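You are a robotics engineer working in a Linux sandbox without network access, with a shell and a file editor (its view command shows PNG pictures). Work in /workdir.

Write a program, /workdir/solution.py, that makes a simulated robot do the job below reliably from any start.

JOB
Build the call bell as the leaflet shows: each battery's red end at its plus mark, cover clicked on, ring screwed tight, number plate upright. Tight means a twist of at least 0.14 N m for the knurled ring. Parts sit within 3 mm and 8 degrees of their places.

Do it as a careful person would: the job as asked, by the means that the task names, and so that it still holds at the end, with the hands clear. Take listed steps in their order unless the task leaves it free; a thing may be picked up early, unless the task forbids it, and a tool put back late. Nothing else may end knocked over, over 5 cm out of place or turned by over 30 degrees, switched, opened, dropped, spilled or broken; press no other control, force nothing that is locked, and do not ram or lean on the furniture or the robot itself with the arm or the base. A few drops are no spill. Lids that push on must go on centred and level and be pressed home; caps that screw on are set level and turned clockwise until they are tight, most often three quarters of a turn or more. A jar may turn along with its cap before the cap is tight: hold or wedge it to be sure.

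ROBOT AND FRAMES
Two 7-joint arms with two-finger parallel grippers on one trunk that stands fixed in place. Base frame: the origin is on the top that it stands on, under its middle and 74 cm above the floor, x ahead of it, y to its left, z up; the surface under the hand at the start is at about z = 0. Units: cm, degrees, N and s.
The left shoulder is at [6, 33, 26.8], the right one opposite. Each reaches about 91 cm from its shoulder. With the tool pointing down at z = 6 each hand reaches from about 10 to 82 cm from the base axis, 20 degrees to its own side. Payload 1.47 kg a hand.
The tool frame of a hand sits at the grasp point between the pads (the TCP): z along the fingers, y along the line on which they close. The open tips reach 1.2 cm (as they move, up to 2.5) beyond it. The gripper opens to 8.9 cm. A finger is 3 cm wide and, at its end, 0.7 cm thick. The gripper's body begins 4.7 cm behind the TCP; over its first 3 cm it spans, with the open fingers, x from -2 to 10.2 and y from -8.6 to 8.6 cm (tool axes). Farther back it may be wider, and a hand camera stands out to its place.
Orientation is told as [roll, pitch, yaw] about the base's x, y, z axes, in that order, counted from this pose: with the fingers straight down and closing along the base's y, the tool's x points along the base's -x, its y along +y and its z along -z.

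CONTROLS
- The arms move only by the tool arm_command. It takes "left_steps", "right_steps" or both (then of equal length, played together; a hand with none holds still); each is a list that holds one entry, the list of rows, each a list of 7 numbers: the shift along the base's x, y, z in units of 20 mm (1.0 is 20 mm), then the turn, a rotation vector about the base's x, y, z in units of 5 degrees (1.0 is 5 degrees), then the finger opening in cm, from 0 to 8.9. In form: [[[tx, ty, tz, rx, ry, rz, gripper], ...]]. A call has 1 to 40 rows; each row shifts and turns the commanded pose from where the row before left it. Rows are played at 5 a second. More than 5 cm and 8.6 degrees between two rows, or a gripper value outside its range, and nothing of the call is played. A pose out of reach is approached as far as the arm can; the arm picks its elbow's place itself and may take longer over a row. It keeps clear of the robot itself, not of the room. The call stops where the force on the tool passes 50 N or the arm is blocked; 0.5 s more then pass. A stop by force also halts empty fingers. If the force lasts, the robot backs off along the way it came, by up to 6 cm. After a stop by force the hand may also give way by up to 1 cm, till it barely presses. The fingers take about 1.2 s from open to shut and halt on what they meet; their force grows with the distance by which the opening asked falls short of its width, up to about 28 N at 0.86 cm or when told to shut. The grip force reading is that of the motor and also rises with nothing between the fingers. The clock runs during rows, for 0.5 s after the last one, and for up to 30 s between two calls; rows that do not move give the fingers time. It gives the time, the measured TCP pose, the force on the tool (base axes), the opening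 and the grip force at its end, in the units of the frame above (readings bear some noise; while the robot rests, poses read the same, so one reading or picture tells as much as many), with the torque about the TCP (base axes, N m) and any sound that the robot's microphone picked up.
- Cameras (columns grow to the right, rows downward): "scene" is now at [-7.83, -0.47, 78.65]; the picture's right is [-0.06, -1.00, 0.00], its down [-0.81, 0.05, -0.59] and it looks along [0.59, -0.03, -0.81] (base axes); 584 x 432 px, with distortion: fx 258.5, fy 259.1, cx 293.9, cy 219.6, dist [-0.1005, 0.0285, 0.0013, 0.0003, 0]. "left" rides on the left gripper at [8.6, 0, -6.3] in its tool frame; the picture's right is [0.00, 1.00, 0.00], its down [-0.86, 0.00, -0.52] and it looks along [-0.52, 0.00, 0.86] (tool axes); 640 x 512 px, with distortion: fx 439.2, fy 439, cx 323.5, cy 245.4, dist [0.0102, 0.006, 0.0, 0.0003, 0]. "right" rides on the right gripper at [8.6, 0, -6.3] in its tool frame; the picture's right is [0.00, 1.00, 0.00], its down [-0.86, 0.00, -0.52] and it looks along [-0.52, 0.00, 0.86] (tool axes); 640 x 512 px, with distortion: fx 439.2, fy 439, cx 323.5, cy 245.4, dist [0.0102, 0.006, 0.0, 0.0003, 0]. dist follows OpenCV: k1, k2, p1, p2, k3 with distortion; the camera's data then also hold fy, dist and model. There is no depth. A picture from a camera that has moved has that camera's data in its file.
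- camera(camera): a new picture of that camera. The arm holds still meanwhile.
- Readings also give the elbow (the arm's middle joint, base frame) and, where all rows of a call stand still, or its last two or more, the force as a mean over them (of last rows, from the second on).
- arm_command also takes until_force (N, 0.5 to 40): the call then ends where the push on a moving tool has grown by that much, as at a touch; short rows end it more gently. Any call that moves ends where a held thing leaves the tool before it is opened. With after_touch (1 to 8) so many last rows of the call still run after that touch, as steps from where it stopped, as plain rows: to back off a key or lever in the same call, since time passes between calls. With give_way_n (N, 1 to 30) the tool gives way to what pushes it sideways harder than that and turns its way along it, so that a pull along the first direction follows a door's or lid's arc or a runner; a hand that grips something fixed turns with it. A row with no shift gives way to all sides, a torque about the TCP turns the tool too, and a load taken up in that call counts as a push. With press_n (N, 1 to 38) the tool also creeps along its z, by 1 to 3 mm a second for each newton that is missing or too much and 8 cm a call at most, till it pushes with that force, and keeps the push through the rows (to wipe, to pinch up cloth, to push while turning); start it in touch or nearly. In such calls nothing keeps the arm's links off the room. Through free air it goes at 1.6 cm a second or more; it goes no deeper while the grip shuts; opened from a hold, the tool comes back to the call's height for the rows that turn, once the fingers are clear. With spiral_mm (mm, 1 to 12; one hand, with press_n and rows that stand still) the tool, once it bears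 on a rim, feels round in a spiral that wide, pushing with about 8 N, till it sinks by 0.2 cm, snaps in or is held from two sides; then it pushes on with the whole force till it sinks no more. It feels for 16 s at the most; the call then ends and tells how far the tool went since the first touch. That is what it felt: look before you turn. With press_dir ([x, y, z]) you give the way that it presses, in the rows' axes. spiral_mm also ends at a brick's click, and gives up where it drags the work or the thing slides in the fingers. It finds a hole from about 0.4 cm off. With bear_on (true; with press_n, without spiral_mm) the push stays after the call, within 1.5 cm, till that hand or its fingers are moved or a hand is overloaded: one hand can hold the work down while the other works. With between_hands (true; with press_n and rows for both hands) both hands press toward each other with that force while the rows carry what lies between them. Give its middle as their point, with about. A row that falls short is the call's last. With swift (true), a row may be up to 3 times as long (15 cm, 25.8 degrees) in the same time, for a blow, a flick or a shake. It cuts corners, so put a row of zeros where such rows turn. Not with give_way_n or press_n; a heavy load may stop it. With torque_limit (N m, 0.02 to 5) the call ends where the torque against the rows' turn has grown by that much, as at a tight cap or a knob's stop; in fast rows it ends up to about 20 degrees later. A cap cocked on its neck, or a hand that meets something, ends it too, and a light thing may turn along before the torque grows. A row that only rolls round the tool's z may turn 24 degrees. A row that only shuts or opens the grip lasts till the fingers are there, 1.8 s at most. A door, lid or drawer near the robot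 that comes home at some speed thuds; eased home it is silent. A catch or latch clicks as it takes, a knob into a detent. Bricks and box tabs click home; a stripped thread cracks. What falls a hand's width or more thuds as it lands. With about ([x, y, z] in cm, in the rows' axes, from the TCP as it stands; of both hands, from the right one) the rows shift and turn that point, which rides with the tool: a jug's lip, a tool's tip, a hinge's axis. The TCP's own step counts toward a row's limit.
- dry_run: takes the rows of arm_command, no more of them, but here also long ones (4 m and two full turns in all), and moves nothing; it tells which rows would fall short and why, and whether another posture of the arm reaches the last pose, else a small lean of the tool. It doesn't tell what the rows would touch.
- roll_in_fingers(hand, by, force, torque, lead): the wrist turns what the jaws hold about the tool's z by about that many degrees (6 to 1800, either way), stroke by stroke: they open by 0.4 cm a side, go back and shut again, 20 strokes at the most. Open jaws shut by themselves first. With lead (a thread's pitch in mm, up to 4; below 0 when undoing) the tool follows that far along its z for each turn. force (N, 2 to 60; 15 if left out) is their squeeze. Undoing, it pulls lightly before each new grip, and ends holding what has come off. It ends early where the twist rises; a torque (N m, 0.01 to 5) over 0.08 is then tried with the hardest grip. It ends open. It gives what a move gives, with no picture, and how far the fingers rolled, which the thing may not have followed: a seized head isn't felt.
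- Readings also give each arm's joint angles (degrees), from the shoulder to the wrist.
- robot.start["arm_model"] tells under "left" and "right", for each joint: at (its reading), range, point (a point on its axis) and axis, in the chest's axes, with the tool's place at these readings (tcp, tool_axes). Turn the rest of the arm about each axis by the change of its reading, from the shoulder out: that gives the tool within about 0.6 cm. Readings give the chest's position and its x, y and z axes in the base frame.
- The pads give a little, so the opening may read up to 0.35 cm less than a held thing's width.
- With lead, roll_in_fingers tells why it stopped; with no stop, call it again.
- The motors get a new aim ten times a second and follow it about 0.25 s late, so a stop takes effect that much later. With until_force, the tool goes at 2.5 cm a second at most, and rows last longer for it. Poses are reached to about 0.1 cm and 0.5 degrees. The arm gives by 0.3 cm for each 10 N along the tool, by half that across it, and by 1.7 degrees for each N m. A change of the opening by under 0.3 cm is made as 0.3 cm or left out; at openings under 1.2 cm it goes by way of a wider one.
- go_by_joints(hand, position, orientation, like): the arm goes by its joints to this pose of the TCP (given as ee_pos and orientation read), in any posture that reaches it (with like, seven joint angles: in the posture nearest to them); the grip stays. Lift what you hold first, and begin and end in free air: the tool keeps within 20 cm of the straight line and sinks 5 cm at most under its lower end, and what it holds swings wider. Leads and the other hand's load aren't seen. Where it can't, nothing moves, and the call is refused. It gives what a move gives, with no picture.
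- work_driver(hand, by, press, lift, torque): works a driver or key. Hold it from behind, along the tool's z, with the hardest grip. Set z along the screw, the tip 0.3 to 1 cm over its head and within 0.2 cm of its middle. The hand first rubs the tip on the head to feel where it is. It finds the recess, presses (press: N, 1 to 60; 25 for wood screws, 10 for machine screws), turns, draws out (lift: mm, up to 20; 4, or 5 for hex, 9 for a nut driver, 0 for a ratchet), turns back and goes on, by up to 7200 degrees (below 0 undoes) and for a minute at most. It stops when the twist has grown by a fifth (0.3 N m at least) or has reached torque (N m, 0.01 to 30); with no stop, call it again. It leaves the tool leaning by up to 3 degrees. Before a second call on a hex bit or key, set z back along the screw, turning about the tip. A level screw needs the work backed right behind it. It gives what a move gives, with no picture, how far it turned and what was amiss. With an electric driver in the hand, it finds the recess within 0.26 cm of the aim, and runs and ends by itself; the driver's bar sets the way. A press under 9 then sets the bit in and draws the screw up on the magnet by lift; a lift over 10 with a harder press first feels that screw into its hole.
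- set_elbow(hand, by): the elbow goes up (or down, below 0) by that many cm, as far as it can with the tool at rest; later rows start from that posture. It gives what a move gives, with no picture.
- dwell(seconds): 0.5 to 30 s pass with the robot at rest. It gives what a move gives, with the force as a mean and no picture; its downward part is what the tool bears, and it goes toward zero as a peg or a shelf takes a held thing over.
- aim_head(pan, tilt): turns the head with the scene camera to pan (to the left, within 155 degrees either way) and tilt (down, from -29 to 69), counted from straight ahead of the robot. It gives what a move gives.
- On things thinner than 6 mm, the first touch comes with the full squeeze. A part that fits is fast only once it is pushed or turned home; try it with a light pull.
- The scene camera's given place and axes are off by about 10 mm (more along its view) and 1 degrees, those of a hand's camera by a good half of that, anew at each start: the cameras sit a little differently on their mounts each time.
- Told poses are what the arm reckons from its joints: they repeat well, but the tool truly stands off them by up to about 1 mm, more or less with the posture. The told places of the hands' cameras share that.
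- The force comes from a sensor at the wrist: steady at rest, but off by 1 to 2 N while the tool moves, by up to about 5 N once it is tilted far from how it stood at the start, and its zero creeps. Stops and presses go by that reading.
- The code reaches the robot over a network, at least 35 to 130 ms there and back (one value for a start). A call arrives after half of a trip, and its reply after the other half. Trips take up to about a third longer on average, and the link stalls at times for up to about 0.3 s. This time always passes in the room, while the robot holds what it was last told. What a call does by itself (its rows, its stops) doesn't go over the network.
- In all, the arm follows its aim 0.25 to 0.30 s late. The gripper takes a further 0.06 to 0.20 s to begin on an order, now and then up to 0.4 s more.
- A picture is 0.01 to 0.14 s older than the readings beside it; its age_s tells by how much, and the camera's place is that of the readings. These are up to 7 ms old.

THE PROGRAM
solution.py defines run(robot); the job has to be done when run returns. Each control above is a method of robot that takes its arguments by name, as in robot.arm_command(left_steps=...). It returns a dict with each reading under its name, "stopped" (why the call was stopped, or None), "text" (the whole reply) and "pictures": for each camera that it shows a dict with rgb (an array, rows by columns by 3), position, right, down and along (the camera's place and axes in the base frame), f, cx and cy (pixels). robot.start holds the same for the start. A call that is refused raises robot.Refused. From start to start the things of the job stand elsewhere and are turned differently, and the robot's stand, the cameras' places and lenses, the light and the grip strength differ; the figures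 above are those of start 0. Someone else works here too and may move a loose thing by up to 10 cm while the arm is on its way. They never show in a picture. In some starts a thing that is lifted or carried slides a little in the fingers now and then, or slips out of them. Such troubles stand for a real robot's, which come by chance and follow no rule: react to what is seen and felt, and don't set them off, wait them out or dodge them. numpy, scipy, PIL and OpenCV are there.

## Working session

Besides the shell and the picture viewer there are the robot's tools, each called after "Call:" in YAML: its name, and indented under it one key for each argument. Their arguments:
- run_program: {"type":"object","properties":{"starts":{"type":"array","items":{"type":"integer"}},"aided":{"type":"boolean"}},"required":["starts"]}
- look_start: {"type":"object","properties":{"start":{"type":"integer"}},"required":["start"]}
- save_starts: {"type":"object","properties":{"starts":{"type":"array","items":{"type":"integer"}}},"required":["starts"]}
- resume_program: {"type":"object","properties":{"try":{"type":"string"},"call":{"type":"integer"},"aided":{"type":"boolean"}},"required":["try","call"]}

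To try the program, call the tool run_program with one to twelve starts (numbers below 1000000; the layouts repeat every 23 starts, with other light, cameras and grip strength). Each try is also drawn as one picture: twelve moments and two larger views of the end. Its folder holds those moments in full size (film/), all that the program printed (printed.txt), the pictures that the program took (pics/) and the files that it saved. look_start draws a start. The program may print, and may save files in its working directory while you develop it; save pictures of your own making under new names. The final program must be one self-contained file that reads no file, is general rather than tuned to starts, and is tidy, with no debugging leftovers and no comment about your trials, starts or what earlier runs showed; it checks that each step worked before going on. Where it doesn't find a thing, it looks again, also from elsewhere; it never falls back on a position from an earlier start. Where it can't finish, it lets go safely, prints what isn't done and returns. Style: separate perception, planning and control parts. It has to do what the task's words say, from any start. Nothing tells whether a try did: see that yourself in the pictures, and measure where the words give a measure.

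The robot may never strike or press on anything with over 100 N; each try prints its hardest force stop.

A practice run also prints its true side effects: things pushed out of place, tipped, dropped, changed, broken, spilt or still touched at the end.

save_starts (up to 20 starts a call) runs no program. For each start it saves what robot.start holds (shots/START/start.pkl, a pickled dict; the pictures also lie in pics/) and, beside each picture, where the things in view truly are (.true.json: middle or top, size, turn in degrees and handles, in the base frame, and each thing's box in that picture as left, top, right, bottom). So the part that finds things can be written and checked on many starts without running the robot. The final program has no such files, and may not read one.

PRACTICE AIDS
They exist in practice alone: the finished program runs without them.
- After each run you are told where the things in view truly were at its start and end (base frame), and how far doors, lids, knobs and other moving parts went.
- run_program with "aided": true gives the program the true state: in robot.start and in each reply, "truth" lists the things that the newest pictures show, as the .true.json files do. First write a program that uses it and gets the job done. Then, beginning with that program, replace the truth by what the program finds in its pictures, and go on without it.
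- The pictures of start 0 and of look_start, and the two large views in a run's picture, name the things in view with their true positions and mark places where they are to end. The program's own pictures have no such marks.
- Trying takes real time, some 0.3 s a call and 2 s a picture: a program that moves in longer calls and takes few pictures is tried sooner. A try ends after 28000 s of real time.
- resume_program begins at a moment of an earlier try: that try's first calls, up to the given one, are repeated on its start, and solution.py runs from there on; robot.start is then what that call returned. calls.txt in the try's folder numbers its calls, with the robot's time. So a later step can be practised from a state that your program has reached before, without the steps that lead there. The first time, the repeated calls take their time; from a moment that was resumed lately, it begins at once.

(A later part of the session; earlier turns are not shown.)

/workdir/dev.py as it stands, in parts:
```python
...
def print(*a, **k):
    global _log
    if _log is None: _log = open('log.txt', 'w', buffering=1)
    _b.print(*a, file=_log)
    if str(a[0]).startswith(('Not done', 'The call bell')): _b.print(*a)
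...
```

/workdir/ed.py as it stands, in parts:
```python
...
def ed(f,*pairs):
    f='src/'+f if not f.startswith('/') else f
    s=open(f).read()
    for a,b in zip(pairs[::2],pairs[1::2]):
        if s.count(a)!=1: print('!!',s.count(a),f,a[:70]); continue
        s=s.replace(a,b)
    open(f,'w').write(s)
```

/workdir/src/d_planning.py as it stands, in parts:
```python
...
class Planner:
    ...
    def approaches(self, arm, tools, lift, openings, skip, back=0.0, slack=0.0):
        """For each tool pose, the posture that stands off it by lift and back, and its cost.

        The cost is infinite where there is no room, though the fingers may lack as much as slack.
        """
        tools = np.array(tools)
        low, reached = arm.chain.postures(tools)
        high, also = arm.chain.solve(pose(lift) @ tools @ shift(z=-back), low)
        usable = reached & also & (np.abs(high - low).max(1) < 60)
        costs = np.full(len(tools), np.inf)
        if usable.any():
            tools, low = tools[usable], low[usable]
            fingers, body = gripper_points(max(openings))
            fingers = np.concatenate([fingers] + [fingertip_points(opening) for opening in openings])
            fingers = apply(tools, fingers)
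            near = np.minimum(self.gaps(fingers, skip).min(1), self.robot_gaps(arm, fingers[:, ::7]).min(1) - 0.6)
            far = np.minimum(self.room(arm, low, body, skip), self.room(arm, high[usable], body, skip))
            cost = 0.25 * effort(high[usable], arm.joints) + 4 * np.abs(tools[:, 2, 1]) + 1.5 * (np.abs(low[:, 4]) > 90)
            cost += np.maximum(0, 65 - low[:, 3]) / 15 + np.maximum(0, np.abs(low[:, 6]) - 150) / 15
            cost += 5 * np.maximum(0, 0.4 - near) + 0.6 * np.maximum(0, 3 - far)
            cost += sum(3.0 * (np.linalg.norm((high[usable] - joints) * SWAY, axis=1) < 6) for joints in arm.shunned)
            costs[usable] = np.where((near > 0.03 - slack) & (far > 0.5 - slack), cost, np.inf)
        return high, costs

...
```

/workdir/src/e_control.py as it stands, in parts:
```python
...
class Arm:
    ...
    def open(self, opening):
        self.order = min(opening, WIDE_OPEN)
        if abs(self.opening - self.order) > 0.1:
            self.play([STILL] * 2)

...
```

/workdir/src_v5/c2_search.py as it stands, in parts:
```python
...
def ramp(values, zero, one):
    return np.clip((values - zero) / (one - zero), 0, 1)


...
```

Call:
run_program:
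  starts: [26,14,19]
  aided: true

```text
start 26: the program ran to its end; ended at 966 s after 523 calls; force stops 0; side effects: none; picture: runs/027_start26/film.png
truly, at the start (base frame, cm): call bell foot middle [49.2, 17.4, 1.4], turned 174.0 degrees; bell battery middle [35.1, 23.2, 1.7], turned -148.0 degrees; bell battery middle [27.6, 18.4, 1.7], turned -175.0 degrees; radio module middle [63.9, 25.8, 2.1], turned -149.0 degrees; bell button middle [78.9, 13.9, 1.8], turned 67.0 degrees; table number plate middle [71.4, 9.9, 4.0], turned -176.0 degrees; battery cover middle [34.5, 10.4, 2.1], turned -64.0 degrees; knurled ring middle [71.0, 16.4, 2.1], turned -176.0 degrees; call bell leaflet middle [52.9, -6.4, 13.3], turned -176.0 degrees; battery board middle [30.5, 13.6, 0.9], turned -175.0 degrees; bell parts board middle [70.9, 17.4, 1.0], turned -176.0 degrees
truly, at the end (base frame, cm): call bell foot middle [49.0, 17.7, 1.4], turned 174.0 degrees; bell button middle [52.9, 18.4, 3.8], turned 24.0 degrees; table number plate middle [48.6, 13.8, 4.4], turned 174.0 degrees; battery cover middle [45.5, 19.3, 2.5], turned 174.0 degrees; knurled ring middle [52.8, 18.4, 2.6], turned 164.0 degrees
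The call bell is built.

start 14: the program ran to its end; ended at 1117 s after 613 calls; force stops 1, the hardest at 61 N; side effects: none; picture: runs/027_start14/film.png
truly, at the start (base frame, cm): call bell foot middle [26.4, 24.9, 1.4], turned 65.0 degrees; bell battery middle [6.7, 20.1, 1.7], turned -137.0 degrees; bell battery middle [2.0, 13.2, 1.7], turned -4.0 degrees; radio module middle [30.6, 40.7, 2.1], turned 177.0 degrees; bell button middle [40.9, 50.3, 1.8], turned -60.0 degrees; table number plate middle [45.8, 32.4, 4.0], turned -141.0 degrees; battery cover middle [14.6, 9.7, 2.1], turned 16.0 degrees; knurled ring middle [41.7, 37.4, 2.1], turned -141.0 degrees; call bell leaflet middle [41.9, 4.9, 13.3], turned -137.0 degrees; bell parts board middle [41.0, 38.2, 1.0], turned -141.0 degrees; red uniform t-shirt middle [68.4, 46.4, 4.0], its own corners (two of the hem, then the upper outer ends) [[61.0, 55.7, 0.6], [69.9, 46.4, 0.2], [53.4, 46.8, 0.9], [68.0, 57.1, 0.1]], the middle of its top edge [73.6, 35.8, 0.5], 13% lying open
truly, at the end (base frame, cm): call bell foot middle [26.3, 24.9, 1.4], turned 65.0 degrees; bell button middle [25.8, 21.1, 3.8], turned -47.0 degrees; table number plate middle [22.8, 26.6, 4.4], turned 65.0 degrees; battery cover middle [29.0, 27.7, 2.5], turned 65.0 degrees; knurled ring middle [25.8, 21.1, 2.6], turned 93.0 degrees
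The call bell is built.

start 19: the program ran to its end; ended at 964 s after 530 calls; force stops 0; side effects: none; picture: runs/027_start19/film.png
truly, at the start (base frame, cm): call bell foot middle [45.7, 8.3, 1.4], turned -152.0 degrees; bell battery middle [29.2, 16.2, 1.7], turned -176.0 degrees; bell battery middle [20.3, 13.1, 1.7], turned 152.0 degrees; radio module middle [74.2, 5.0, 2.1], turned 71.0 degrees; bell button middle [59.6, 8.2, 1.8], turned 169.0 degrees; table number plate middle [66.3, 5.7, 4.0], turned 176.0 degrees; battery cover middle [28.8, 2.4, 2.1], turned -51.0 degrees; knurled ring middle [66.5, 13.2, 2.1], turned -10.0 degrees; call bell leaflet middle [45.4, -13.7, 13.3], turned -175.0 degrees; battery board middle [27.0, 11.0, 0.9], turned -176.0 degrees
truly, at the end (base frame, cm): call bell foot middle [45.9, 8.3, 1.4], turned -153.0 degrees; bell button middle [48.7, 11.1, 3.8], turned 143.0 degrees; table number plate middle [47.7, 4.9, 4.4], turned 27.0 degrees; battery cover middle [42.0, 7.7, 2.5], turned 27.0 degrees; knurled ring middle [48.6, 11.1, 2.6], turned -138.0 degrees
The call bell is built.
```

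```bash
cd /workdir && python sc.py 027_start14 | cut -c1-200; grep -n "50 N\|stopped" runs/027_start14/log.txt | grep -v TOUCH | cut -c1-400 | head
```

```text
25/p9 pla (45.7 32.4 4.0) y-141 t0 s70/67 plan 15.2 chk0.73 held l-0 w0.48 i0.58 [plate there is no clear way for the left arm]
41/p13 pla (45.8 32.4 4.1) y-140 t0 s79/74
47/p16 rin (41.6 37.5 2.0) y126 t0 s80/84 plan 9.5 chk0.93 held l59 w5.6 i0.92
73/p20 rin (23.8 10.7 2.8) y21 t90 s76/81 plan 19.1 chk0.84 held l-12 w5.44 i0.74
102/p25 rin (68.5 24.4 2.8) y21 t90 s75/61 plan 18.1 chk0.91 held l-12 w5.52 i0.84
130/p30 rin (36.0 20.0 2.8) y110 t90 s80/79
137/p33 cov (14.6 9.8 2.1) y17 t0 s80/80 plan 11.2 chk0.90 held r55 w6.4 i0.85 [cover there is no free place for it]
163/p40 cov (14.7 9.7 2.1) y16 t0 s79/80 plan 9.8 chk0.82 held r-34 w6.4 i0.71 [cover there is no free place for it]
182/p45 cov (14.6 9.9 2.1) y16 t0 s80/84 plan 9.4 chk0.92 held r55 w6.4 i0.98 [cover there is no free place for it]
199/p50 cov (14.5 9.9 2.1) y16 t0 s81/81 [SCEN end]
208/p53 bat (2.0 13.2 1.7) y86 t0 s83/76 plan 13.4 chk0.94 held l17 w1.4 i0.76 pl3.8 touch0.59 touchcpu0.0>0.00
249/p59 bat (29.6 28.8 2.4) y-25 t0 s77/69 pressed-0.01
265/p61 bat (29.6 28.8 2.5) y-24 t3 s76/74
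269/p63 bat (6.7 20.2 1.8) y-47 t0 s76/80 plan 12.5 chk0.89 held l34 w1.36 i0.80 plinf
292/p67 bat (24.1 10.0 0.7) y65 t0 s80/79 plan 7.6 chk0.95 held l25 w1.36 i0.91 pl3.9 touch0.58 touchcpu0.0>-0.15
330/p73 bat (28.1 26.8 2.4) y155 t0 s80/78 pressed0.02
341/p75 bat (28.1 26.8 2.4) y155 t0 s73/74
348/p77 cov (14.4 9.9 2.1) y16 t0 s83/80 plan 2.2 chk0.95 held l-12 w5.6 i0.78 pl0.3 touch1.26 touchcpu0.0>0.11
375/p83 cov (28.9 27.7 2.6) y64 t0 s81/83 pressed0.02
386/p85 cov (28.9 27.6 2.5) y64 t0 s73/84
390/p87 mod (30.6 40.8 2.1) y-68 t0 s75/77 plan 2.5 chk0.91 held l-12 w3.88 i0.74 pl0.5 touch0.54 touchcpu0.0>0.04
417/p93 mod (25.8 21.0 2.5) y51 t0 s69/74
421/p95 but (40.9 50.3 1.7) y51 t0 s67/81 plan 1.1 chk0.75 held l0 w3.16 i0.94 pl0.9 [there is no clear way for the left arm] pl0.8 [there is no clear way for the left arm]
464/p99 but (62.1 30.0 0.8) y-143 t0 s70/76 plan 1.4 chk0.75 held l0 w3.16 i0.94 pl1.0 touch0.04
496/p105 but (25.8 21.1 3.7) y-126 t0 s80/69
500/p107 rin (36.0 20.0 2.8) y110 t90 s78/78 plan 9.2 chk0.89 held l-27 w5.52 i0.72 pl2.7 touch0.08
528/p113 rin (25.7 21.0 3.0) y-148 t0 s84/74 st210:0.01 st210:0.03 st210:-0.06 st210:-0.19
571/p119 pla (45.8 32.5 4.0) y-141 t0 s78/68 plan 6.2 chk0.82 held l0 w0.48 i0.58 pl3.4 touch-0.01
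612/p125 pla (22.8 26.6 4.4) y65 t0 s75/72 [The call bell is built.]
337:   #242 t489 cpu0.0 ar l [29.6, 28.82, 4.59] [-0.2, 18.6, -25.1] F [-0.9, -0.4, 0.4] Mz -0.02 w 1.4 {'press_n': 18, 'press_dir': [0.0, 0.0, -1.0], 'spiral_mm': 2.5} ['the left tool went since the first touch: [0.13, -0.23, -0.44]', 'stopped in row 10 (left hand): it sank and bears again, or is held from two sides; the commanded pose is now the measured one']
454:   #323 t624 cpu0.0 ar l [28.12, 26.72, 4.61] [-0.5, 22.1, 155.2] F [-1.1, 3.0, 2.4] Mz -0.06 w 1.36 {'press_n': 18, 'press_dir': [0.0, 0.0, -1.0], 'spiral_mm': 2.5} ['the left tool went since the first touch: [-0.34, 0.35, -0.7]', 'stopped in row 10 (left hand): the force on the tool passed its limit at 61 N (the readings are from after the stop); the commanded pose is now the measured one']
594:   #410 t783 cpu0.0 ar l [25.72, 20.89, 4.85] [-0.5, -12.5, 94.6] F [0.4, 0.8, 0.2] Mz 0.01 w 3.88 {'press_n': 12, 'press_dir': [0.0, 0.0, -1.0], 'spiral_mm': 2.5} ['the left tool went since the first touch: [0.01, -0.08, 0.02]', 'stopped in row 10 (left hand): it sank and bears again, or is held from two sides; the commanded pose is now the measured one']
810:   #564 t1036 cpu0.0 ar r [26.01, 21.11, 4.52] [0.0, 0.0, -161.9] F [0.2, -0.1, 0.5] Mz -0.18 w 5.4 {'press_n': 9, 'torque_limit': 0.24} ['stopped in row 16 (right hand): the torque grew by the amount asked; the commanded pose is now the measured one']
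813:   stroke 210 840 twist -0.19 stopped in row 16 (right hand): the torque grew by the amount asked; the commanded pose is now the measured one
```

```bash
cd /workdir && for r in 26 19; do python sc.py 027_start$r | sed -n '/SCEN end/,$p' | cut -c1-170; done
```

```text
199/p47 cov (42.1 30.0 2.8) y-35 t90 s70/71 [SCEN end]
205/p50 bat (35.1 23.3 1.7) y-58 t0 s83/76 plan 4.8 chk0.92 held l25 w1.35 i0.89 pl0.8 touch0.57 touchcpu0.0>-0.04
232/p56 bat (47.1 18.9 2.5) y-95 t0 s80/77 pressed0.01
244/p58 bat (47.1 18.9 2.4) y-96 t0 s75/79
248/p60 bat (27.6 18.5 1.7) y-85 t0 s82/77 plan 5.7 chk0.90 held l25 w1.35 i0.56 pl2.7 touch0.56 touchcpu0.0>-0.08
276/p66 bat (44.1 19.2 2.4) y84 t0 s81/77 pressed0.04
287/p68 bat (44.2 19.2 2.4) y85 t0 s76/70
291/p70 cov (42.1 30.0 2.8) y-148 t90 s68/41
295/p72 cov (42.1 30.0 2.8) y-91 t90 s76/75 plan 9.3 chk0.81 held l46 w6.39 i0.83 pl2.4 SLID [-0.02 0.01 -0.03] [-0.13 -0.42 -0.11] touch0.31 touchcpu0.0>0.06
324/p78 cov (45.4 19.3 2.4) y-6 t0 s82/82 pressed0.03
335/p80 cov (45.4 19.3 2.5) y-6 t0 s81/81
339/p82 mod (63.9 25.9 2.1) y-132 t0 s75/78 plan 1.2 chk0.91 held l0 w3.87 i0.88 pl0.2 touch0.02
363/p88 mod (52.8 18.5 2.4) y-118 t0 s75/80
367/p90 but (78.8 13.9 1.7) y-128 t0 s83/79 plan 2.3 chk0.91 held l24 w3.15 i0.84 pl0.4 touch-0.00
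395/p96 but (52.8 18.5 3.7) y-127 t0 s76/77
399/p98 rin (16.3 14.1 2.8) y-95 t90 s62/79 plan 6.5 chk0.90 held l-27 w5.4 i0.46 pl1.3 touch-0.02
427/p104 rin (52.8 18.4 3.0) y31 t0 s81/60 st210:0.02 st210:0.02 st210:0.04 st210:-0.24
471/p110 pla (54.1 29.7 0.2) y-140 t90 s72/75 plan 20.0 chk0.93 held l0 w5.85 i0.69 plinf
488/p114 pla (54.0 30.1 0.2) y-6 t90 s77/78 plan 7.6 chk0.80 held l55 w5.79 i1.00 pl1.3 touch1.06 touchcpu0.0>-0.04
522/p120 pla (48.6 13.8 4.4) y174 t0 s73/81 [The call bell is built.]
191/p49 cov (52.0 27.9 3.2) y-16 t90 s56/75 [SCEN end]
197/p52 bat (20.3 13.2 1.6) y-118 t0 s78/75 plan 4.7 chk0.90 held l25 w1.39 i0.60 pl1.8 touch0.83 touchcpu0.0>0.04
222/p58 bat (43.2 8.3 2.4) y-62 t0 s79/63 pressed0.01
235/p60 bat (43.2 8.2 2.3) y-61 t1 s73/80
239/p62 bat (29.1 16.2 1.7) y-86 t0 s80/78 plan 5.5 chk0.85 held l25 w1.37 i0.70 pl2.4 touch0.59 touchcpu0.0>-0.04
272/p68 bat (40.8 6.9 2.5) y119 t0 s78/70 pressed0.00
284/p70 bat (40.8 6.9 2.4) y119 t0 s82/75
288/p72 cov (52.0 28.0 3.2) y-16 t90 s74/48 plan 11.4 chk0.99 held r-27 w5.59 i0.97 pl2.1 touch0.16
328/p81 cov (42.0 7.6 2.6) y28 t0 s75/82 pressed-0.01
340/p83 cov (41.9 7.6 2.4) y28 t0 s83/82
344/p85 mod (74.2 5.0 2.0) y10 t0 s77/72 plan 4.7 chk0.33 held l12 w3.89 i0.79 pl0.4 touch0.01
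378/p91 mod (48.6 11.1 2.4) y60 t0 s77/71
382/p93 but (59.7 8.2 1.7) y-66 t0 s75/79 plan 0.2 chk0.83 held l-0 w3.19 i0.98 pl0.1 touch-0.05
404/p99 but (48.6 11.1 3.7) y-142 t0 s76/76
408/p101 rin (42.1 22.3 2.8) y-17 t90 s78/77 plan 6.0 chk0.91 held l55 w5.45 i0.69 pl1.1 touch-0.11
433/p107 rin (48.5 11.1 3.0) y-77 t0 s76/74 st210:0.04 st210:0.02 st210:0.00 st210:-0.23
475/p113 pla (70.0 30.0 0.2) y-152 t90 s85/70 plan 7.4 chk0.79 held l59 w5.81 i0.91 pl1.3 [the plate slipped out of the fingers]
493/p117 pla (66.3 27.1 0.2) y39 t90 s84/70 plan 8.8 chk0.82 held l59 w5.81 i0.98 pl1.4 touch0.96 touchcpu0.0>-0.11
528/p123 pla (47.7 4.8 4.4) y-153 t0 s65/71 [The call bell is built.]
```

```bash
cd /workdir && cat lg.py | head -20; python lg.py 027_start14 a 312 328 | cut -c1-260; echo; python lg.py 027_start14 a 429 452 | cut -c1-260
```

```text
import sys,re,glob
# lg.py run [mode] [from] [to]: mode s = only the program's prints, a = all
r=glob.glob('runs/'+sys.argv[1])[0]; mode=sys.argv[2] if len(sys.argv)>2 else 's'
a,b=(int(sys.argv[3]),int(sys.argv[4])) if len(sys.argv)>4 else (0,1e9); n=0; pic=0
for l in open(r+'/log.txt'):
    m=re.match(r'\s+#(\d+)',l)
    if m: n=int(m.group(1))
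    p=re.search(r'picture (\d+)',l)
    if p: pic=int(p.group(1))
    if not a<=n<=b: continue
    l=re.sub(r'\[ +','[',re.sub(r' +',' ',l.rstrip())).replace(' ]',']')
    l=re.sub(r"\[?[\"'](left|right) joints allow[^\]]*\][\"'],? ?\]?",'',l)
    l=re.sub(r"'stops so far[^']*',? ?",'',l).replace('np.float64','').replace(' []','')
    if not m: print('%d/p%d'%(n,pic),l[:330])
    elif mode=='a' or 'REFUSED' in l or re.search(r"\[['\"]",l) and 'TOUCH' not in l: print(l[:420])
 #312 t605 cpu0.0 go l [33.82, 15.52, 15.12] [9.9, 46.0, 147.3] F [-1.4, 2.8, -0.7] Mz -0.08 w 1.36 q [44, -36, -3, 171, 118, 3, -114] dq 4
 #313 t606 cpu0.0 go l [33.2, 19.53, 12.67] [5.8, 40.0, 150.0] F [-1.2, 2.4, -0.6] Mz -0.1 w 1.36 q [47, -35, -8, 171, 122, -5, -117] dq 8
 #314 t607 cpu0.0 go l [31.27, 23.19, 10.29] [2.4, 33.0, 152.3] F [-1.2, 2.1, -0.6] Mz -0.09 w 1.36 q [49, -33, -14, 171, 130, -12, -127] dq 6
 #315 t608 cpu0.0 go l [28.38, 26.4, 8.46] [-0.2, 24.8, 154.8] F [-0.4, 1.5, -0.4] Mz -0.07 w 1.36 q [50, -31, -18, 171, 138, -19, -135] dq 6
 #316 picture 70 left cpu 0.0
316/p70  load battery steady 0.84 [1.04] change [0. 0. 0.] [0. 0. 0.]
316/p70  true-est [-0.09 -0. 0.02]
316/p70  foot [0.8 0.75] change [-0.02 0.03 0.02 -0.01 0.04 0.06]
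 #317 t610 cpu0.2 ar l [28.44, 26.42, 6.25] [0.0, 24.9, 154.9] F [-0.7, 1.7, -0.4] Mz -0.07 w 1.36 {'until_force': 12}
 #318 picture 71 left cpu 0.0
318/p71  load battery steady 0.85 [1.05] change [0. 0. 0.] [0. 0. 0.]
318/p71  true-est [-0.02 -0.04 -0.01]
318/p71  foot [0.75 0.7] change [-0.03 0.01 0.04 -0.01 0.03 0.12]
 #319 t612 cpu0.2 ar l [28.34, 26.41, 6.26] [0.0, 24.9, 155.0] F [-0.7, 1.6, -0.6] Mz -0.07 w 1.36 {'until_force': 12}
 #320 t612 cpu0.0 ar l [28.33, 26.52, 6.04] [0.0, 24.9, 155.0] F [-0.5, 1.7, -0.6] Mz -0.07 w 1.36 {'until_force': 12}
 #321 t614 cpu0.0 ar l [28.35, 26.42, 6.05] [0.0, 24.9, 155.5] F [-0.6, 1.8, -0.3] Mz -0.08 w 1.36 {'until_force': 12}
 #322 t616 cpu0.0 ar l [28.43, 26.38, 5.34] [0.0, 25.0, 155.5] F [0.3, 1.4, -0.9] Mz -0.09 w 1.36 {'until_force': 4.5} ['stopped in row 9 (left hand): TOUCHt']
322/p71  first touch 0.58
 #323 t624 cpu0.0 ar l [28.12, 26.72, 4.61] [-0.5, 22.1, 155.2] F [-1.1, 3.0, 2.4] Mz -0.06 w 1.36 {'press_n': 18, 'press_dir': [0.0, 0.0, -1.0], 'spiral_mm': 2.5} ['the left tool went since the first touch: [-0.34, 0.35, -0.7]', 'stopped in row 10 (left hand)
 #324 t625 cpu0.0 ar l [28.12, 26.72, 4.61] [-0.5, 22.1, 155.2] F [-3.7, 3.2, 6.7] Mz -0.09 w 1.36
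324/p71  after spiral -0.15
 #325 t627 cpu0.0 ar l [28.1, 26.68, 4.65] [-0.5, 22.1, 155.2] F [-1.8, -0.5, 2.2] Mz -0.05 w 1.92
 #326 t629 cpu0.0 ar l [28.21, 26.68, 7.84] [-0.4, 22.1, 155.2] F [-0.5, 1.5, -0.1] Mz -0.06 w 1.96
 #327 t632 cpu0.5 go l [28.13, 32.42, 12.37] [-0.2, 30.8, 90.1] F [-1.9, 1.1, -0.3] Mz 0.16 w 1.96 q [-24, -34, -1, 168, 30, 64, -132] dq 1
 #328 picture 72 left cpu 0.0

 #429 t809 cpu0.0 ar l [40.93, 50.32, 3.95] [0.0, 0.1, 65.8] F [-0.2, 0.8, -0.2] Mz 0.01 w 3.16
 #430 picture 97 left cpu 0.0
430/p97  imprint button 0.94 327 260
430/p97  true-est [-0.04 0.05 0.08]
 #431 t811 cpu0.1 ar l [40.98, 50.25, 6.74] [-0.1, 0.1, 65.7] F [0.1, 0.4, -0.4] Mz 0.0 w 3.16
431/p97  placing 0.9
 #432 t812 cpu0.1 go l [41.75, 43.35, 9.81] [-3.3, 2.6, 68.5] F [-0.1, 0.7, -0.5] Mz 0.01 w 3.16 q [-17, -6, -1, 148, 7, 38, -134] dq 4
 #433 t814 cpu0.0 go l [41.05, 37.08, 12.29] [-4.9, 4.9, 70.8] F [-0.4, 0.8, -0.3] Mz 0.0 w 3.16 q [-20, -14, 10, 151, 14, 42, -129] dq 1
 #434 t815 cpu0.0 go l [39.17, 31.52, 13.93] [-5.2, 6.7, 73.1] F [-0.1, 1.3, 0.0] Mz 0.0 w 3.16 q [-18, -22, 17, 154, 20, 46, -123] dq 2
 #435 t816 cpu0.0 go l [36.62, 27.02, 14.52] [-4.5, 7.4, 75.7] F [-0.2, 1.0, -0.4] Mz 0.01 w 3.16 q [-20, -30, 27, 157, 28, 50, -118] dq 1
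 #436 t818 cpu0.0 go l [30.58, 21.58, 13.03] [-1.4, 5.6, 83.4] F [-0.4, 0.7, -0.2] Mz 0.02 w 3.16 q [-18, -45, 41, 164, 40, 58, -105] dq 3
 #437 go_by_joints REFUSED it found no way there; nothing moved [25.8 21.16 9.05] [-20.74 -62.9 60.92 169.52 57.06 68.35 -96.04]
437/p97 button: there is no clear way for the left arm
437/p97  placing 0.8
 #438 go_by_joints REFUSED it found no way there; nothing moved [25.86 21.15 9.05] [-21.33 -62.91 61.22 169.25 57.18 68.6 -141.32]
438/p97 button: there is no clear way for the left arm
 #439 t821 cpu1.0 go l [36.06, 19.64, 18.41] [-6.8, 7.6, 81.2] F [-0.7, 0.7, -0.2] Mz 0.01 w 3.16 q [-18, -39, 37, 154, 36, 56, -105] dq 0
 #440 t822 cpu0.0 go l [41.87, 19.67, 24.1] [-13.1, 8.7, 80.2] F [-0.5, 1.2, -0.1] Mz -0.02 w 3.16 q [-19, -33, 32, 144, 31, 55, -104] dq 1
 #441 t823 cpu0.0 go l [47.74, 21.61, 29.71] [-19.0, 8.6, 81.0] F [-0.3, 1.2, -0.3] Mz -0.04 w 3.16 q [-17, -26, 25, 134, 25, 53, -102] dq 0
 #442 t824 cpu0.0 go l [53.37, 25.52, 34.92] [-24.8, 8.1, 83.0] F [-0.7, 1.9, -0.5] Mz -0.09 w 3.16 q [-17, -20, 20, 124, 20, 51, -102] dq 0
 #443 t825 cpu0.0 go l [58.43, 30.95, 39.81] [-30.4, 6.0, 86.7] F [-0.4, 2.4, 0.0] Mz -0.16 w 3.16 q [-20, -14, 18, 114, 16, 50, -101] dq 2
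 #444 t826 cpu0.0 go l [60.68, 34.18, 41.94] [-32.8, 5.0, 88.6] F [-0.5, 2.8, -0.3] Mz -0.22 w 3.16 q [-22, -11, 16, 109, 14, 49, -101] dq 3
 #445 t827 cpu0.0 go l [62.65, 37.61, 44.04] [-35.5, 3.7, 91.0] F [-0.1, 2.4, -0.7] Mz -0.21 w 3.16 q [-23, -8, 15, 105, 12, 48, -100] dq 5
 #446 t828 cpu0.0 go l [65.84, 44.99, 47.9] [-40.2, -0.1, 96.5] F [0.3, 2.6, -0.7] Mz -0.25 w 3.16 q [-25, -1, 13, 95, 6, 47, -98] dq 7
 #447 t830 cpu0.0 go l [67.85, 52.6, 51.4] [-45.3, -5.2, 102.6] F [0.5, 2.3, -1.4] Mz -0.22 w 3.16 q [-27, 5, 10, 85, -2, 44, -96] dq 9
 #448 t831 cpu0.0 go l [69.53, 49.94, 45.31] [-39.7, -4.7, 99.3] F [0.3, 2.1, -0.8] Mz -0.2 w 3.16 q [-15, 8, 0, 88, 0, 44, -97] dq 0
 #449 t832 cpu0.0 go l [70.46, 47.18, 39.35] [-33.9, -3.9, 96.3] F [0.8, 2.1, -0.8] Mz -0.13 w 3.16 q [-14, 11, 1, 90, 0, 45, -97] dq 1
 #450 t833 cpu0.0 go l [70.69, 44.3, 33.2] [-28.5, -3.3, 93.6] F [0.4, 2.1, -0.6] Mz -0.13 w 3.16 q [-12, 14, 2, 93, -1, 44, -97] dq 2
 #451 t834 cpu0.0 go l [70.26, 41.26, 27.21] [-22.7, -2.6, 90.6] F [0.1, 1.7, -0.5] Mz -0.09 w 3.16 q [-8, 17, 0, 96, 0, 44, -97] dq 0
 #452 t835 cpu0.0 go l [69.18, 38.18, 21.58] [-17.0, -1.9, 87.7] F [0.0, 1.4, -0.5] Mz -0.06 w 3.16 q [-6, 20, 2, 98, -1, 44, -97] dq 1
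```

```bash
cd /workdir && cat > e42.py <<'E'
import re,glob,numpy as np
rows=[]
for f in sorted(glob.glob('runs/02[1-9]_*/log.txt')+glob.glob('runs/03*/log.txt')):
    q=None; prev=None
    for l in open(f):
        m=re.match(r'\s+#(\d+) t(\d+) \S+ (\w\w) (\w) (\[.*?\]) (\[.*?\]) F (\[.*?\])',l)
        if not m: continue
        o=np.array(eval(m.group(6)))
        if m.group(3)=='go': q=eval(re.search(r' q (\[.*?\])',l).group(1))
        if ('spiral_mm' in l or "'until_force': 30" in l) and prev is not None:
            d=np.abs((o-prev+180)%360-180).max(); rows.append((round(d,1),f[5:-8],m.group(1),'sp' if 'spiral' in l else 'pr',q,re.search(r' w (\S+)',l).group(1),re.findall(r'limit at (\d+)',l)))
        prev=o
print(len(rows))
for r in sorted(rows,key=lambda r:-r[0])[:14]: print(r)
print()
for r in rows:
    if r[-1] or r[4][3]>165 or abs(r[4][5])<22: print(r)
E
python e42.py | cut -c1-120
```

```text
253
(np.float64(8.3), '024_start19', '132', 'sp', [34, 7, 1, 135, 0, 38, 153], '5.59', [])
(np.float64(8.1), '024_start7', '139', 'sp', [33, 17, -1, 120, 1, 42, 121], '6.4', [])
(np.float64(5.8), '021_start0', '432', 'sp', [20, 13, 5, 127, 47, 34, -99], '0.48', [])
(np.float64(4.5), '021_start11', '82', 'sp', [28, 15, 0, 125, 0, 40, -32], '5.01', [])
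(np.float64(3.6), '023_start39', '373', 'sp', [30, 9, -5, 127, 1, 44, -1], '0.48', [])
(np.float64(3.4), '021_start5', '155', 'sp', [57, -7, 3, 152, 31, 36, 73], '1.35', [])
(np.float64(3.4), '023_start39', '103', 'sp', [33, 14, -4, 137, -13, 6, 18], '4.99', [])
(np.float64(3.2), '021_start16', '47', 'sp', [20, 18, 2, 121, 34, 48, 63], '1.36', [])
(np.float64(2.9), '027_start14', '323', 'sp', [50, -31, -18, 171, 138, -19, -135], '1.36', ['61'])
(np.float64(2.7), '025_start24', '407', 'sp', [54, 34, -5, 99, -31, 39, 85], '1.4', [])
(np.float64(2.6), '023_start11', '207', 'sp', [21, 7, 4, 136, -1, 38, -37], '3.92', [])
(np.float64(2.6), '024_start19', '178', 'sp', [30, 11, 0, 132, -19, 32, 74], '3.84', [])
(np.float64(2.3), '026_start24', '368', 'sp', [25, 38, 1, 87, 6, 80, 13], '1.4', [])
(np.float64(2.3), '027_start14', '368', 'sp', [14, -25, 0, 165, -2, 52, -8], '5.6', [])

(np.float64(0.5), '021_start1', '81', 'sp', [35, 11, -12, 139, -32, 6, 43], '1.34', [])
(np.float64(1.5), '021_start1', '122', 'sp', [31, 13, -2, 132, -14, 19, -149], '1.34', [])
(np.float64(1.6), '021_start2', '129', 'sp', [74, -14, 1, 163, -30, 20, 64], '1.35', [])
(np.float64(0.2), '023_start14', '69', 'pr', [62, -59, -61, 169, -56, 65, -129], '0.0', [])
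(np.float64(1.2), '023_start14', '116', 'sp', [48, -31, -18, 170, 142, -18, -140], '1.36', [])
(np.float64(0.1), '023_start14', '128', 'pr', [68, -61, -61, 169, -57, 66, -138], '0.0', [])
(np.float64(0.1), '023_start14', '170', 'pr', [65, -60, -60, 168, -55, 67, -126], '0.0', [])
(np.float64(1.4), '023_start14', '199', 'sp', [37, -26, 1, 168, -12, 48, -38], '3.88', [])
(np.float64(0.5), '023_start28', '114', 'sp', [65, -10, 6, 160, -86, 16, -66], '1.39', [])
(np.float64(1.4), '023_start39', '89', 'sp', [34, 14, -4, 137, -12, 5, 17], '4.99', [])
(np.float64(3.4), '023_start39', '103', 'sp', [33, 14, -4, 137, -13, 6, 18], '4.99', [])
(np.float64(0.1), '023_start41', '65', 'pr', [22, -26, 0, 167, -1, 39, 52], '0.0', [])
(np.float64(0.9), '023_start41', '147', 'sp', [19, -24, 0, 166, 0, 37, -34], '5.59', [])
(np.float64(0.1), '023_start41', '160', 'pr', [20, -26, -1, 166, 0, 39, -101], '0.0', [])
(np.float64(0.7), '023_start41', '189', 'sp', [42, -26, -1, 167, -14, 46, 134], '3.89', [])
(np.float64(1.3), '024_start15', '39', 'sp', [18, 12, -3, 141, -7, 3, 9], '1.36', [])
(np.float64(0.3), '024_start15', '234', 'sp', [23, 12, -5, 140, -16, 3, 20], '1.4', [])
(np.float64(1.0), '024_start17', '45', 'sp', [41, 16, -9, 132, -33, 10, 51], '1.34', [])
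(np.float64(1.3), '024_start17', '91', 'sp', [42, 17, -7, 129, -36, 12, -125], '1.34', [])
(np.float64(1.1), '024_start19', '84', 'sp', [36, 1, 4, 150, 57, 11, -76], '1.39', [])
(np.float64(0.7), '024_start22', '114', 'sp', [33, 10, -8, 138, -43, 11, 62], '1.36', [])
(np.float64(0.7), '024_start24', '83', 'sp', [27, 12, -2, 135, -12, 18, 25], '1.36', [])
(np.float64(0.4), '024_start7', '43', 'sp', [38, 10, -7, 137, -46, 16, 74], '1.36', [])
(np.float64(0.2), '025_start24', '419', 'pr', [45, 40, -1, 83, 1, 57, 148], '0.88', ['50'])
(np.float64(0.1), '027_start14', '259', 'pr', [61, -56, -60, 168, -55, 62, -130], '0.0', [])
(np.float64(2.9), '027_start14', '323', 'sp', [50, -31, -18, 171, 138, -19, -135], '1.36', ['61'])
(np.float64(0.1), '027_start14', '335', 'pr', [67, -61, -61, 170, -56, 66, -138], '0.0', [])
(np.float64(0.1), '027_start14', '380', 'pr', [65, -61, -60, 169, -55, 67, -126], '0.0', [])
(np.float64(0.7), '027_start14', '410', 'sp', [38, -27, 0, 168, -11, 48, -39], '3.88', [])
(np.float64(1.0), '027_start19', '265', 'sp', [44, 1, -4, 150, 56, 11, -75], '1.37', [])
(np.float64(2.0), '027_start19', '521', 'sp', [23, 4, 10, 141, 62, 14, 94], '5.81', [])
```

```bash
cd /workdir && cat > p1.py <<'E'
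from ed import ed
ed('d_planning.py',
'''            cost += np.maximum(0, 65 - low[:, 3]) / 15 + np.maximum(0, np.abs(low[:, 6]) - 150) / 15
''','''            cost += 2.4 * ramp(low[:, 3], 65, 29) + 2 * ramp(low[:, 3], 166, 170) + ramp(np.abs(low[:, 6]), 150, 165)
''')
E
python p1.py; grep -n "def ramp" -A4 src/a_geometry.py; export OMP_NUM_THREADS=1; (python sim.py 14 41 2 > o1.txt 2>&1 & python sim.py 18 28 5 > o2.txt 2>&1; wait); tail -n3 o1.txt o2.txt; ./build.sh
```

```text
==> o1.txt <==
    st=pickle.load(open(f'shots/{s}/start.pkl','rb')); bot=Bot(st); bot.turned=0; bot.width=0; b=bot.b=Builder(bot); sc=b.scout; w=layout(s,seed); ev=[]
                   ~~~~^^^^^^^^^^^^^^^^^^^^^^^^^^^^^
FileNotFoundError: [Errno 2] No such file or directory: 'shots/41/start.pkl'

==> o2.txt <==
18 ok bat:l17F bat:l17F cov:l0 mod:l12 but:l12 rin:l12 pla:r12 legs 122 short  39s
28 ok bat:r17F bat:r25F cov:r12 mod:r0 but:r0 rin:r12 pla:r12 legs 130 short  28s
 5 ok bat:r17F bat:r25F cov:r12 mod:r0 but:r0 rin:r0 pla:r12 legs 129 short  29s
```

```bash
cd /workdir && head -1 o1.txt; grep -n "def ramp" -A4 src/*.py
```

```text
14 ok bat:l17F battery: there is no way to get hold of it bat:l17F cov:l12 mod:l12 but:l12 rin:l12 pla:l0 legs 137 short [array([  68.,  -34.,  -77.,  170.,  -64.,   38., -128.]), array([  77.,  -46.,  -82.,  170.,  -73.,   49., -132.])] 95s
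src/c2_search.py:5:def ramp(values, zero, one):
src/c2_search.py-6-    return np.clip((values - zero) / (one - zero), 0, 1)
src/c2_search.py-7-
src/c2_search.py-8-
src/c2_search.py-9-def tones(view):
```

Call:
run_program:
  starts: [100,101,102,103,104,105,106,107,108,109,110,111]

```text
start 100: the program ran to its end; ended at 534 s after 329 calls; force stops 0; side effects: none; picture: runs/028_start100/film.png
truly, at the start (base frame, cm): call bell foot middle [50.7, 6.5, 1.4], turned 30.0 degrees; bell battery middle [37.2, 22.9, 0.7], turned -86.0 degrees; bell battery middle [25.8, 15.9, 1.7], turned -118.0 degrees; radio module middle [71.3, 18.7, 2.1], turned 91.0 degrees; bell button middle [78.2, 14.1, 1.8], turned -66.0 degrees; table number plate middle [71.0, 2.4, 4.0], turned 177.0 degrees; battery cover middle [33.4, 3.9, 2.1], turned -76.0 degrees; knurled ring middle [71.3, 8.9, 2.1], turned 177.0 degrees; call bell leaflet middle [51.3, -13.7, 13.3], turned 179.0 degrees; battery board middle [31.7, 11.1, 0.9], turned 179.0 degrees; bell parts board middle [71.3, 9.9, 1.0], turned 177.0 degrees
truly, at the end (base frame, cm): call bell foot middle [50.7, 6.4, 1.4], turned 30.0 degrees; bell button middle [48.0, 3.5, 3.8], turned -113.0 degrees; table number plate middle [48.7, 9.8, 4.4], turned 30.0 degrees; battery cover middle [54.5, 7.2, 2.5], turned -150.0 degrees; knurled ring middle [48.1, 3.5, 2.6], turned -131.0 degrees
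The call bell is built.

start 101: the program ran to its end; ended at 602 s after 361 calls; force stops 0; side effects: none; picture: runs/028_start101/film.png
truly, at the start (base frame, cm): call bell foot middle [46.3, 12.6, 1.4], turned -173.0 degrees; bell battery middle [28.2, 14.1, 1.7], turned 100.0 degrees; bell battery middle [20.0, 15.0, 1.7], turned -87.0 degrees; radio module middle [57.3, 25.9, 2.1], turned -54.0 degrees; bell button middle [63.5, 15.4, 1.8], turned -31.0 degrees; table number plate middle [66.3, 10.0, 4.0], turned -177.0 degrees; battery cover middle [25.1, 3.8, 2.1], turned -117.0 degrees; knurled ring middle [75.0, 14.6, 2.0], turned 90.0 degrees; call bell leaflet middle [45.6, -10.8, 13.3], turned -171.0 degrees; battery board middle [23.5, 12.9, 0.9], turned 180.0 degrees; bell parts board middle [65.9, 17.5, 1.0], turned -177.0 degrees
truly, at the end (base frame, cm): call bell foot middle [46.3, 12.6, 1.4], turned -173.0 degrees; bell button middle [49.8, 14.3, 3.8], turned -57.0 degrees; table number plate middle [46.7, 8.8, 4.4], turned -173.0 degrees; battery cover middle [42.5, 13.3, 2.5], turned 7.0 degrees; knurled ring middle [49.8, 14.2, 2.6], turned 99.0 degrees
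The call bell is built.

start 102: the program ran to its end; ended at 531 s after 337 calls; force stops 0; side effects: none; picture: runs/028_start102/film.png
truly, at the start (base frame, cm): call bell foot middle [45.7, 8.2, 1.4], turned 85.0 degrees; bell battery middle [25.5, 19.6, 1.7], turned 160.0 degrees; bell battery middle [16.0, 18.6, 1.5], turned -174.0 degrees; radio module middle [64.2, 19.7, 2.1], turned -66.0 degrees; bell button middle [71.2, 17.7, 1.8], turned 20.0 degrees; table number plate middle [62.6, 5.6, 4.0], turned 178.0 degrees; battery cover middle [16.4, 4.7, 2.1], turned 132.0 degrees; knurled ring middle [62.9, 12.1, 2.1], turned 178.0 degrees; call bell leaflet middle [35.3, -14.7, 13.3], turned -173.0 degrees; bell parts board middle [63.0, 13.1, 1.0], turned 178.0 degrees; battery board middle [21.6, 9.5, 0.9], turned -165.0 degrees
truly, at the end (base frame, cm): call bell foot middle [45.7, 8.2, 1.4], turned 85.0 degrees; bell button middle [46.6, 4.5, 3.8], turned 43.0 degrees; table number plate middle [41.8, 8.6, 4.4], turned 86.0 degrees; battery cover middle [47.2, 11.8, 2.5], turned -95.0 degrees; knurled ring middle [46.6, 4.5, 2.6], turned -168.0 degrees
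The call bell is built.

start 103: the program ran to its end; ended at 496 s after 310 calls; force stops 0; side effects: none; picture: runs/028_start103/film.png
truly, at the start (base frame, cm): call bell foot middle [48.4, 12.6, 1.4], turned -61.0 degrees; bell battery middle [30.1, 22.7, 0.7], turned -101.0 degrees; bell battery middle [22.0, 14.1, 1.7], turned -50.0 degrees; radio module middle [61.6, 10.8, 2.1], turned 12.0 degrees; bell button middle [71.8, 20.1, 1.5], turned -30.0 degrees; table number plate middle [67.9, 2.4, 4.0], turned 179.0 degrees; battery cover middle [28.2, 1.1, 2.1], turned 83.0 degrees; knurled ring middle [68.1, 8.9, 2.1], turned 179.0 degrees; call bell leaflet middle [54.7, -15.8, 13.3], turned -176.0 degrees; battery board middle [28.6, 10.4, 0.9], turned -178.0 degrees
truly, at the end (base frame, cm): call bell foot middle [48.5, 12.6, 1.4], turned -61.0 degrees; bell button middle [45.7, 15.3, 3.8], turned -17.0 degrees; table number plate middle [51.9, 14.5, 4.4], turned -61.0 degrees; battery cover middle [49.2, 8.8, 2.5], turned 119.0 degrees; knurled ring middle [45.6, 15.3, 2.6], turned 154.0 degrees
The call bell is built.

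start 104: the program ran to its end; ended at 560 s after 326 calls; force stops 0; side effects: none; picture: runs/028_start104/film.png
truly, at the start (base frame, cm): call bell foot middle [52.3, 11.1, 1.4], turned 110.0 degrees; bell battery middle [33.0, 15.1, 1.7], turned -145.0 degrees; bell battery middle [26.3, 18.7, 1.7], turned -151.0 degrees; radio module middle [65.7, 12.8, 2.1], turned 19.0 degrees; bell button middle [79.3, -1.2, 1.6], turned 33.0 degrees; table number plate middle [69.9, -4.1, 4.0], turned 174.0 degrees; battery cover middle [35.6, 4.1, 2.1], turned 177.0 degrees; knurled ring middle [64.0, 1.4, 2.1], turned -88.0 degrees; call bell leaflet middle [39.8, -17.4, 13.3], turned 168.0 degrees; battery board middle [30.4, 9.7, 0.9], turned 162.0 degrees
truly, at the end (base frame, cm): call bell foot middle [52.3, 11.1, 1.4], turned 110.0 degrees; bell button middle [54.7, 8.0, 3.8], turned 37.0 degrees; table number plate middle [48.7, 9.7, 4.4], turned 110.0 degrees; battery cover middle [52.2, 15.0, 2.5], turned 110.0 degrees; knurled ring middle [54.7, 8.0, 2.6], turned -92.0 degrees
The call bell is built.

start 105: the program ran to its end; ended at 612 s after 376 calls; force stops 0; side effects: none; picture: runs/028_start105/film.png
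truly, at the start (base frame, cm): call bell foot middle [50.5, 9.8, 1.4], turned -74.0 degrees; bell battery middle [38.9, 18.9, 1.7], turned 147.0 degrees; bell battery middle [28.7, 13.2, 1.7], turned -125.0 degrees; radio module middle [62.9, 18.9, 1.9], turned -96.0 degrees; bell button middle [62.8, -1.4, 1.6], turned 77.0 degrees; table number plate middle [70.9, 2.6, 4.0], turned -167.0 degrees; battery cover middle [29.8, 3.8, 2.1], turned 37.0 degrees; knurled ring middle [74.9, 11.8, 2.1], turned -58.0 degrees; call bell leaflet middle [54.4, -16.7, 13.3], turned 175.0 degrees; battery board middle [32.0, 10.9, 0.9], turned 175.0 degrees
truly, at the end (base frame, cm): call bell foot middle [50.2, 10.0, 1.4], turned -73.0 degrees; bell button middle [48.0, 13.1, 3.8], turned 68.0 degrees; table number plate middle [54.0, 11.1, 4.4], turned 106.0 degrees; battery cover middle [50.1, 6.1, 2.5], turned 107.0 degrees; knurled ring middle [48.0, 13.2, 2.6], turned -29.0 degrees
The call bell is built.

start 106: the program ran to its end; ended at 597 s after 354 calls; force stops 0; side effects: none; picture: runs/028_start106/film.png
truly, at the start (base frame, cm): call bell foot middle [26.4, 24.9, 1.4], turned 65.0 degrees; bell battery middle [6.7, 20.1, 1.7], turned -137.0 degrees; bell battery middle [2.0, 13.2, 1.7], turned -4.0 degrees; radio module middle [30.6, 40.7, 2.1], turned 177.0 degrees; bell button middle [40.9, 50.3, 1.8], turned -60.0 degrees; table number plate middle [45.8, 32.4, 4.0], turned -141.0 degrees; battery cover middle [14.6, 9.7, 2.1], turned 16.0 degrees; knurled ring middle [41.7, 37.4, 2.1], turned -141.0 degrees; call bell leaflet middle [41.9, 4.9, 13.3], turned -137.0 degrees; bell parts board middle [41.0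, 38.2, 1.0], turned -141.0 degrees
truly, at the end (base frame, cm): call bell foot middle [26.3, 24.9, 1.4], turned 66.0 degrees; bell button middle [25.9, 21.0, 3.8], turned 176.0 degrees; table number plate middle [22.7, 26.4, 4.4], turned 66.0 degrees; battery cover middle [28.9, 27.8, 2.5], turned 66.0 degrees; knurled ring middle [25.9, 21.0, 2.6], turned 92.0 degrees
The call bell is built.

start 107: the program ran to its end; ended at 485 s after 320 calls; force stops 0; side effects: none; picture: runs/028_start107/film.png
truly, at the start (base frame, cm): call bell foot middle [52.7, 14.3, 1.4], turned 77.0 degrees; bell battery middle [41.3, 9.4, 0.7], turned 126.0 degrees; bell battery middle [24.7, 15.7, 1.7], turned -30.0 degrees; radio module middle [79.0, 15.6, 2.1], turned -130.0 degrees; bell button middle [71.7, 13.9, 1.8], turned -81.0 degrees; table number plate middle [69.8, -0.1, 4.0], turned 177.0 degrees; battery cover middle [33.9, 2.3, 2.1], turned -15.0 degrees; knurled ring middle [64.0, 5.6, 2.1], turned -32.0 degrees; call bell leaflet middle [47.9, -16.9, 13.3], turned 172.0 degrees; bell parts board middle [70.2, 7.4, 1.0], turned 177.0 degrees; battery board middle [30.3, 8.6, 0.9], turned 169.0 degrees; red uniform t-shirt middle [96.0, -5.0, 4.0], its own corners (two of the hem, then the upper outer ends) [[96.7, 6.8, 0.6], [97.1, -6.0, 0.2], [85.2, 5.4, 0.9], [102.9, 3.2, 0.1]], the middle of its top edge [92.7, -16.4, 0.5], 13% lying open
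truly, at the end (base frame, cm): call bell foot middle [52.7, 14.2, 1.4], turned 77.0 degrees; bell button middle [53.0, 10.2, 3.8], turned -53.0 degrees; table number plate middle [49.0, 15.0, 4.4], turned 77.0 degrees; battery cover middle [54.7, 17.5, 2.5], turned -103.0 degrees; knurled ring middle [53.1, 10.3, 2.6], turned -69.0 degrees
The call bell is built.

start 108: the program ran to its end; ended at 504 s after 255 calls; force stops 0; side effects: none; picture: runs/028_start108/film.png
truly, at the start (base frame, cm): call bell foot middle [46.9, 10.0, 1.4], turned -24.0 degrees; bell battery middle [27.5, 19.8, 1.7], turned -76.0 degrees; bell battery middle [19.2, 20.5, 0.7], turned -75.0 degrees; radio module middle [72.5, 21.1, 2.1], turned -20.0 degrees; bell button middle [75.5, 14.2, 1.4], turned 73.0 degrees; table number plate middle [66.6, 7.5, 4.0], turned -177.0 degrees; battery cover middle [20.9, 5.4, 2.1], turned 1.0 degrees; knurled ring middle [63.8, 13.0, 2.1], turned 103.0 degrees; call bell leaflet middle [46.2, -12.4, 13.3], turned 180.0 degrees; battery board middle [23.1, 10.7, 0.9], turned -168.0 degrees; bell parts board middle [66.1, 15.0, 1.0], turned -177.0 degrees
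truly, at the end (base frame, cm): call bell foot middle [46.9, 10.0, 1.4], turned -24.0 degrees; bell battery middle [48.6, 7.9, 2.4], turned -25.0 degrees; bell battery middle [19.2, 20.8, 0.7], turned -75.0 degrees; radio module middle [72.5, 21.1, 2.1], turned -20.0 degrees; bell button middle [75.5, 14.2, 1.4], turned 73.0 degrees; table number plate middle [66.6, 7.5, 4.0], turned -177.0 degrees; battery cover middle [20.9, 5.4, 2.1], turned 1.0 degrees; knurled ring middle [63.8, 13.0, 2.1], turned 103.0 degrees
Not done: battery, cover, module, button, ring, plate (the battery could not be fitted)

start 109: the program ran to its end; ended at 514 s after 328 calls; force stops 0; side effects: none; picture: runs/028_start109/film.png
truly, at the start (base frame, cm): call bell foot middle [52.9, 5.7, 1.4], turned -104.0 degrees; bell battery middle [36.7, 15.4, 1.7], turned -170.0 degrees; bell battery middle [27.7, 14.3, 1.7], turned -107.0 degrees; radio module middle [68.1, 20.4, 1.8], turned 152.0 degrees; bell button middle [74.4, 7.1, 1.8], turned -93.0 degrees; table number plate middle [69.8, 2.6, 4.0], turned 180.0 degrees; battery cover middle [32.1, 3.5, 2.1], turned -116.0 degrees; knurled ring middle [67.5, 7.4, 2.1], turned -96.0 degrees; call bell leaflet middle [44.2, -16.1, 13.3], turned 173.0 degrees; battery board middle [35.1, 10.1, 0.9], turned -170.0 degrees; bell parts board middle [69.9, 10.1, 1.0], turned 180.0 degrees
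truly, at the end (base frame, cm): call bell foot middle [52.8, 5.6, 1.4], turned -105.0 degrees; bell button middle [52.6, 9.4, 3.8], turned -71.0 degrees; table number plate middle [56.6, 4.7, 4.4], turned -104.0 degrees; battery cover middle [50.7, 2.3, 2.5], turned -105.0 degrees; knurled ring middle [52.6, 9.5, 2.6], turned -70.0 degrees
The call bell is built.

start 110: the program ran to its end; ended at 638 s after 376 calls; force stops 0; side effects: none; picture: runs/028_start110/film.png
truly, at the start (base frame, cm): call bell foot middle [28.4, 22.6, 1.4], turned 36.0 degrees; bell battery middle [13.0, 21.6, 0.7], turned 97.0 degrees; bell battery middle [4.7, 9.3, 1.7], turned 171.0 degrees; radio module middle [40.2, 28.8, 2.1], turned -44.0 degrees; bell button middle [55.8, 31.0, 1.8], turned -67.0 degrees; table number plate middle [49.1, 28.3, 4.0], turned -143.0 degrees; battery cover middle [18.6, 0.5, 2.1], turned 60.0 degrees; knurled ring middle [48.5, 38.5, 2.1], turned -110.0 degrees; call bell leaflet middle [48.3, 1.7, 13.3], turned -140.0 degrees; bell parts board middle [44.6, 34.3, 1.0], turned -143.0 degrees
truly, at the end (base frame, cm): call bell foot middle [28.2, 22.6, 1.4], turned 36.0 degrees; bell button middle [25.8, 19.5, 3.8], turned 15.0 degrees; table number plate middle [25.9, 25.8, 4.4], turned 36.0 degrees; battery cover middle [31.9, 23.8, 2.5], turned -144.0 degrees; knurled ring middle [25.9, 19.5, 2.6], turned -107.0 degrees
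The call bell is built.

start 111: the program ran to its end; ended at 514 s after 308 calls; force stops 0; side effects: none; picture: runs/028_start111/film.png
truly, at the start (base frame, cm): call bell foot middle [45.7, 8.3, 1.4], turned -152.0 degrees; bell battery middle [29.2, 16.2, 1.7], turned -176.0 degrees; bell battery middle [20.3, 13.1, 1.7], turned 152.0 degrees; radio module middle [74.2, 5.0, 2.1], turned 71.0 degrees; bell button middle [59.6, 8.2, 1.8], turned 169.0 degrees; table number plate middle [66.3, 5.7, 4.0], turned 176.0 degrees; battery cover middle [28.8, 2.4, 2.1], turned -51.0 degrees; knurled ring middle [66.5, 13.2, 2.1], turned -10.0 degrees; call bell leaflet middle [45.4, -13.7, 13.3], turned -175.0 degrees; battery board middle [27.0, 11.0, 0.9], turned -176.0 degrees
truly, at the end (base frame, cm): call bell foot middle [45.6, 8.5, 1.4], turned -152.0 degrees; bell button middle [48.3, 11.2, 3.8], turned 142.0 degrees; table number plate middle [47.4, 5.0, 4.4], turned -152.0 degrees; battery cover middle [41.7, 7.8, 2.5], turned 28.0 degrees; knurled ring middle [48.3, 11.3, 2.6], turned 16.0 degrees
The call bell is built.
```

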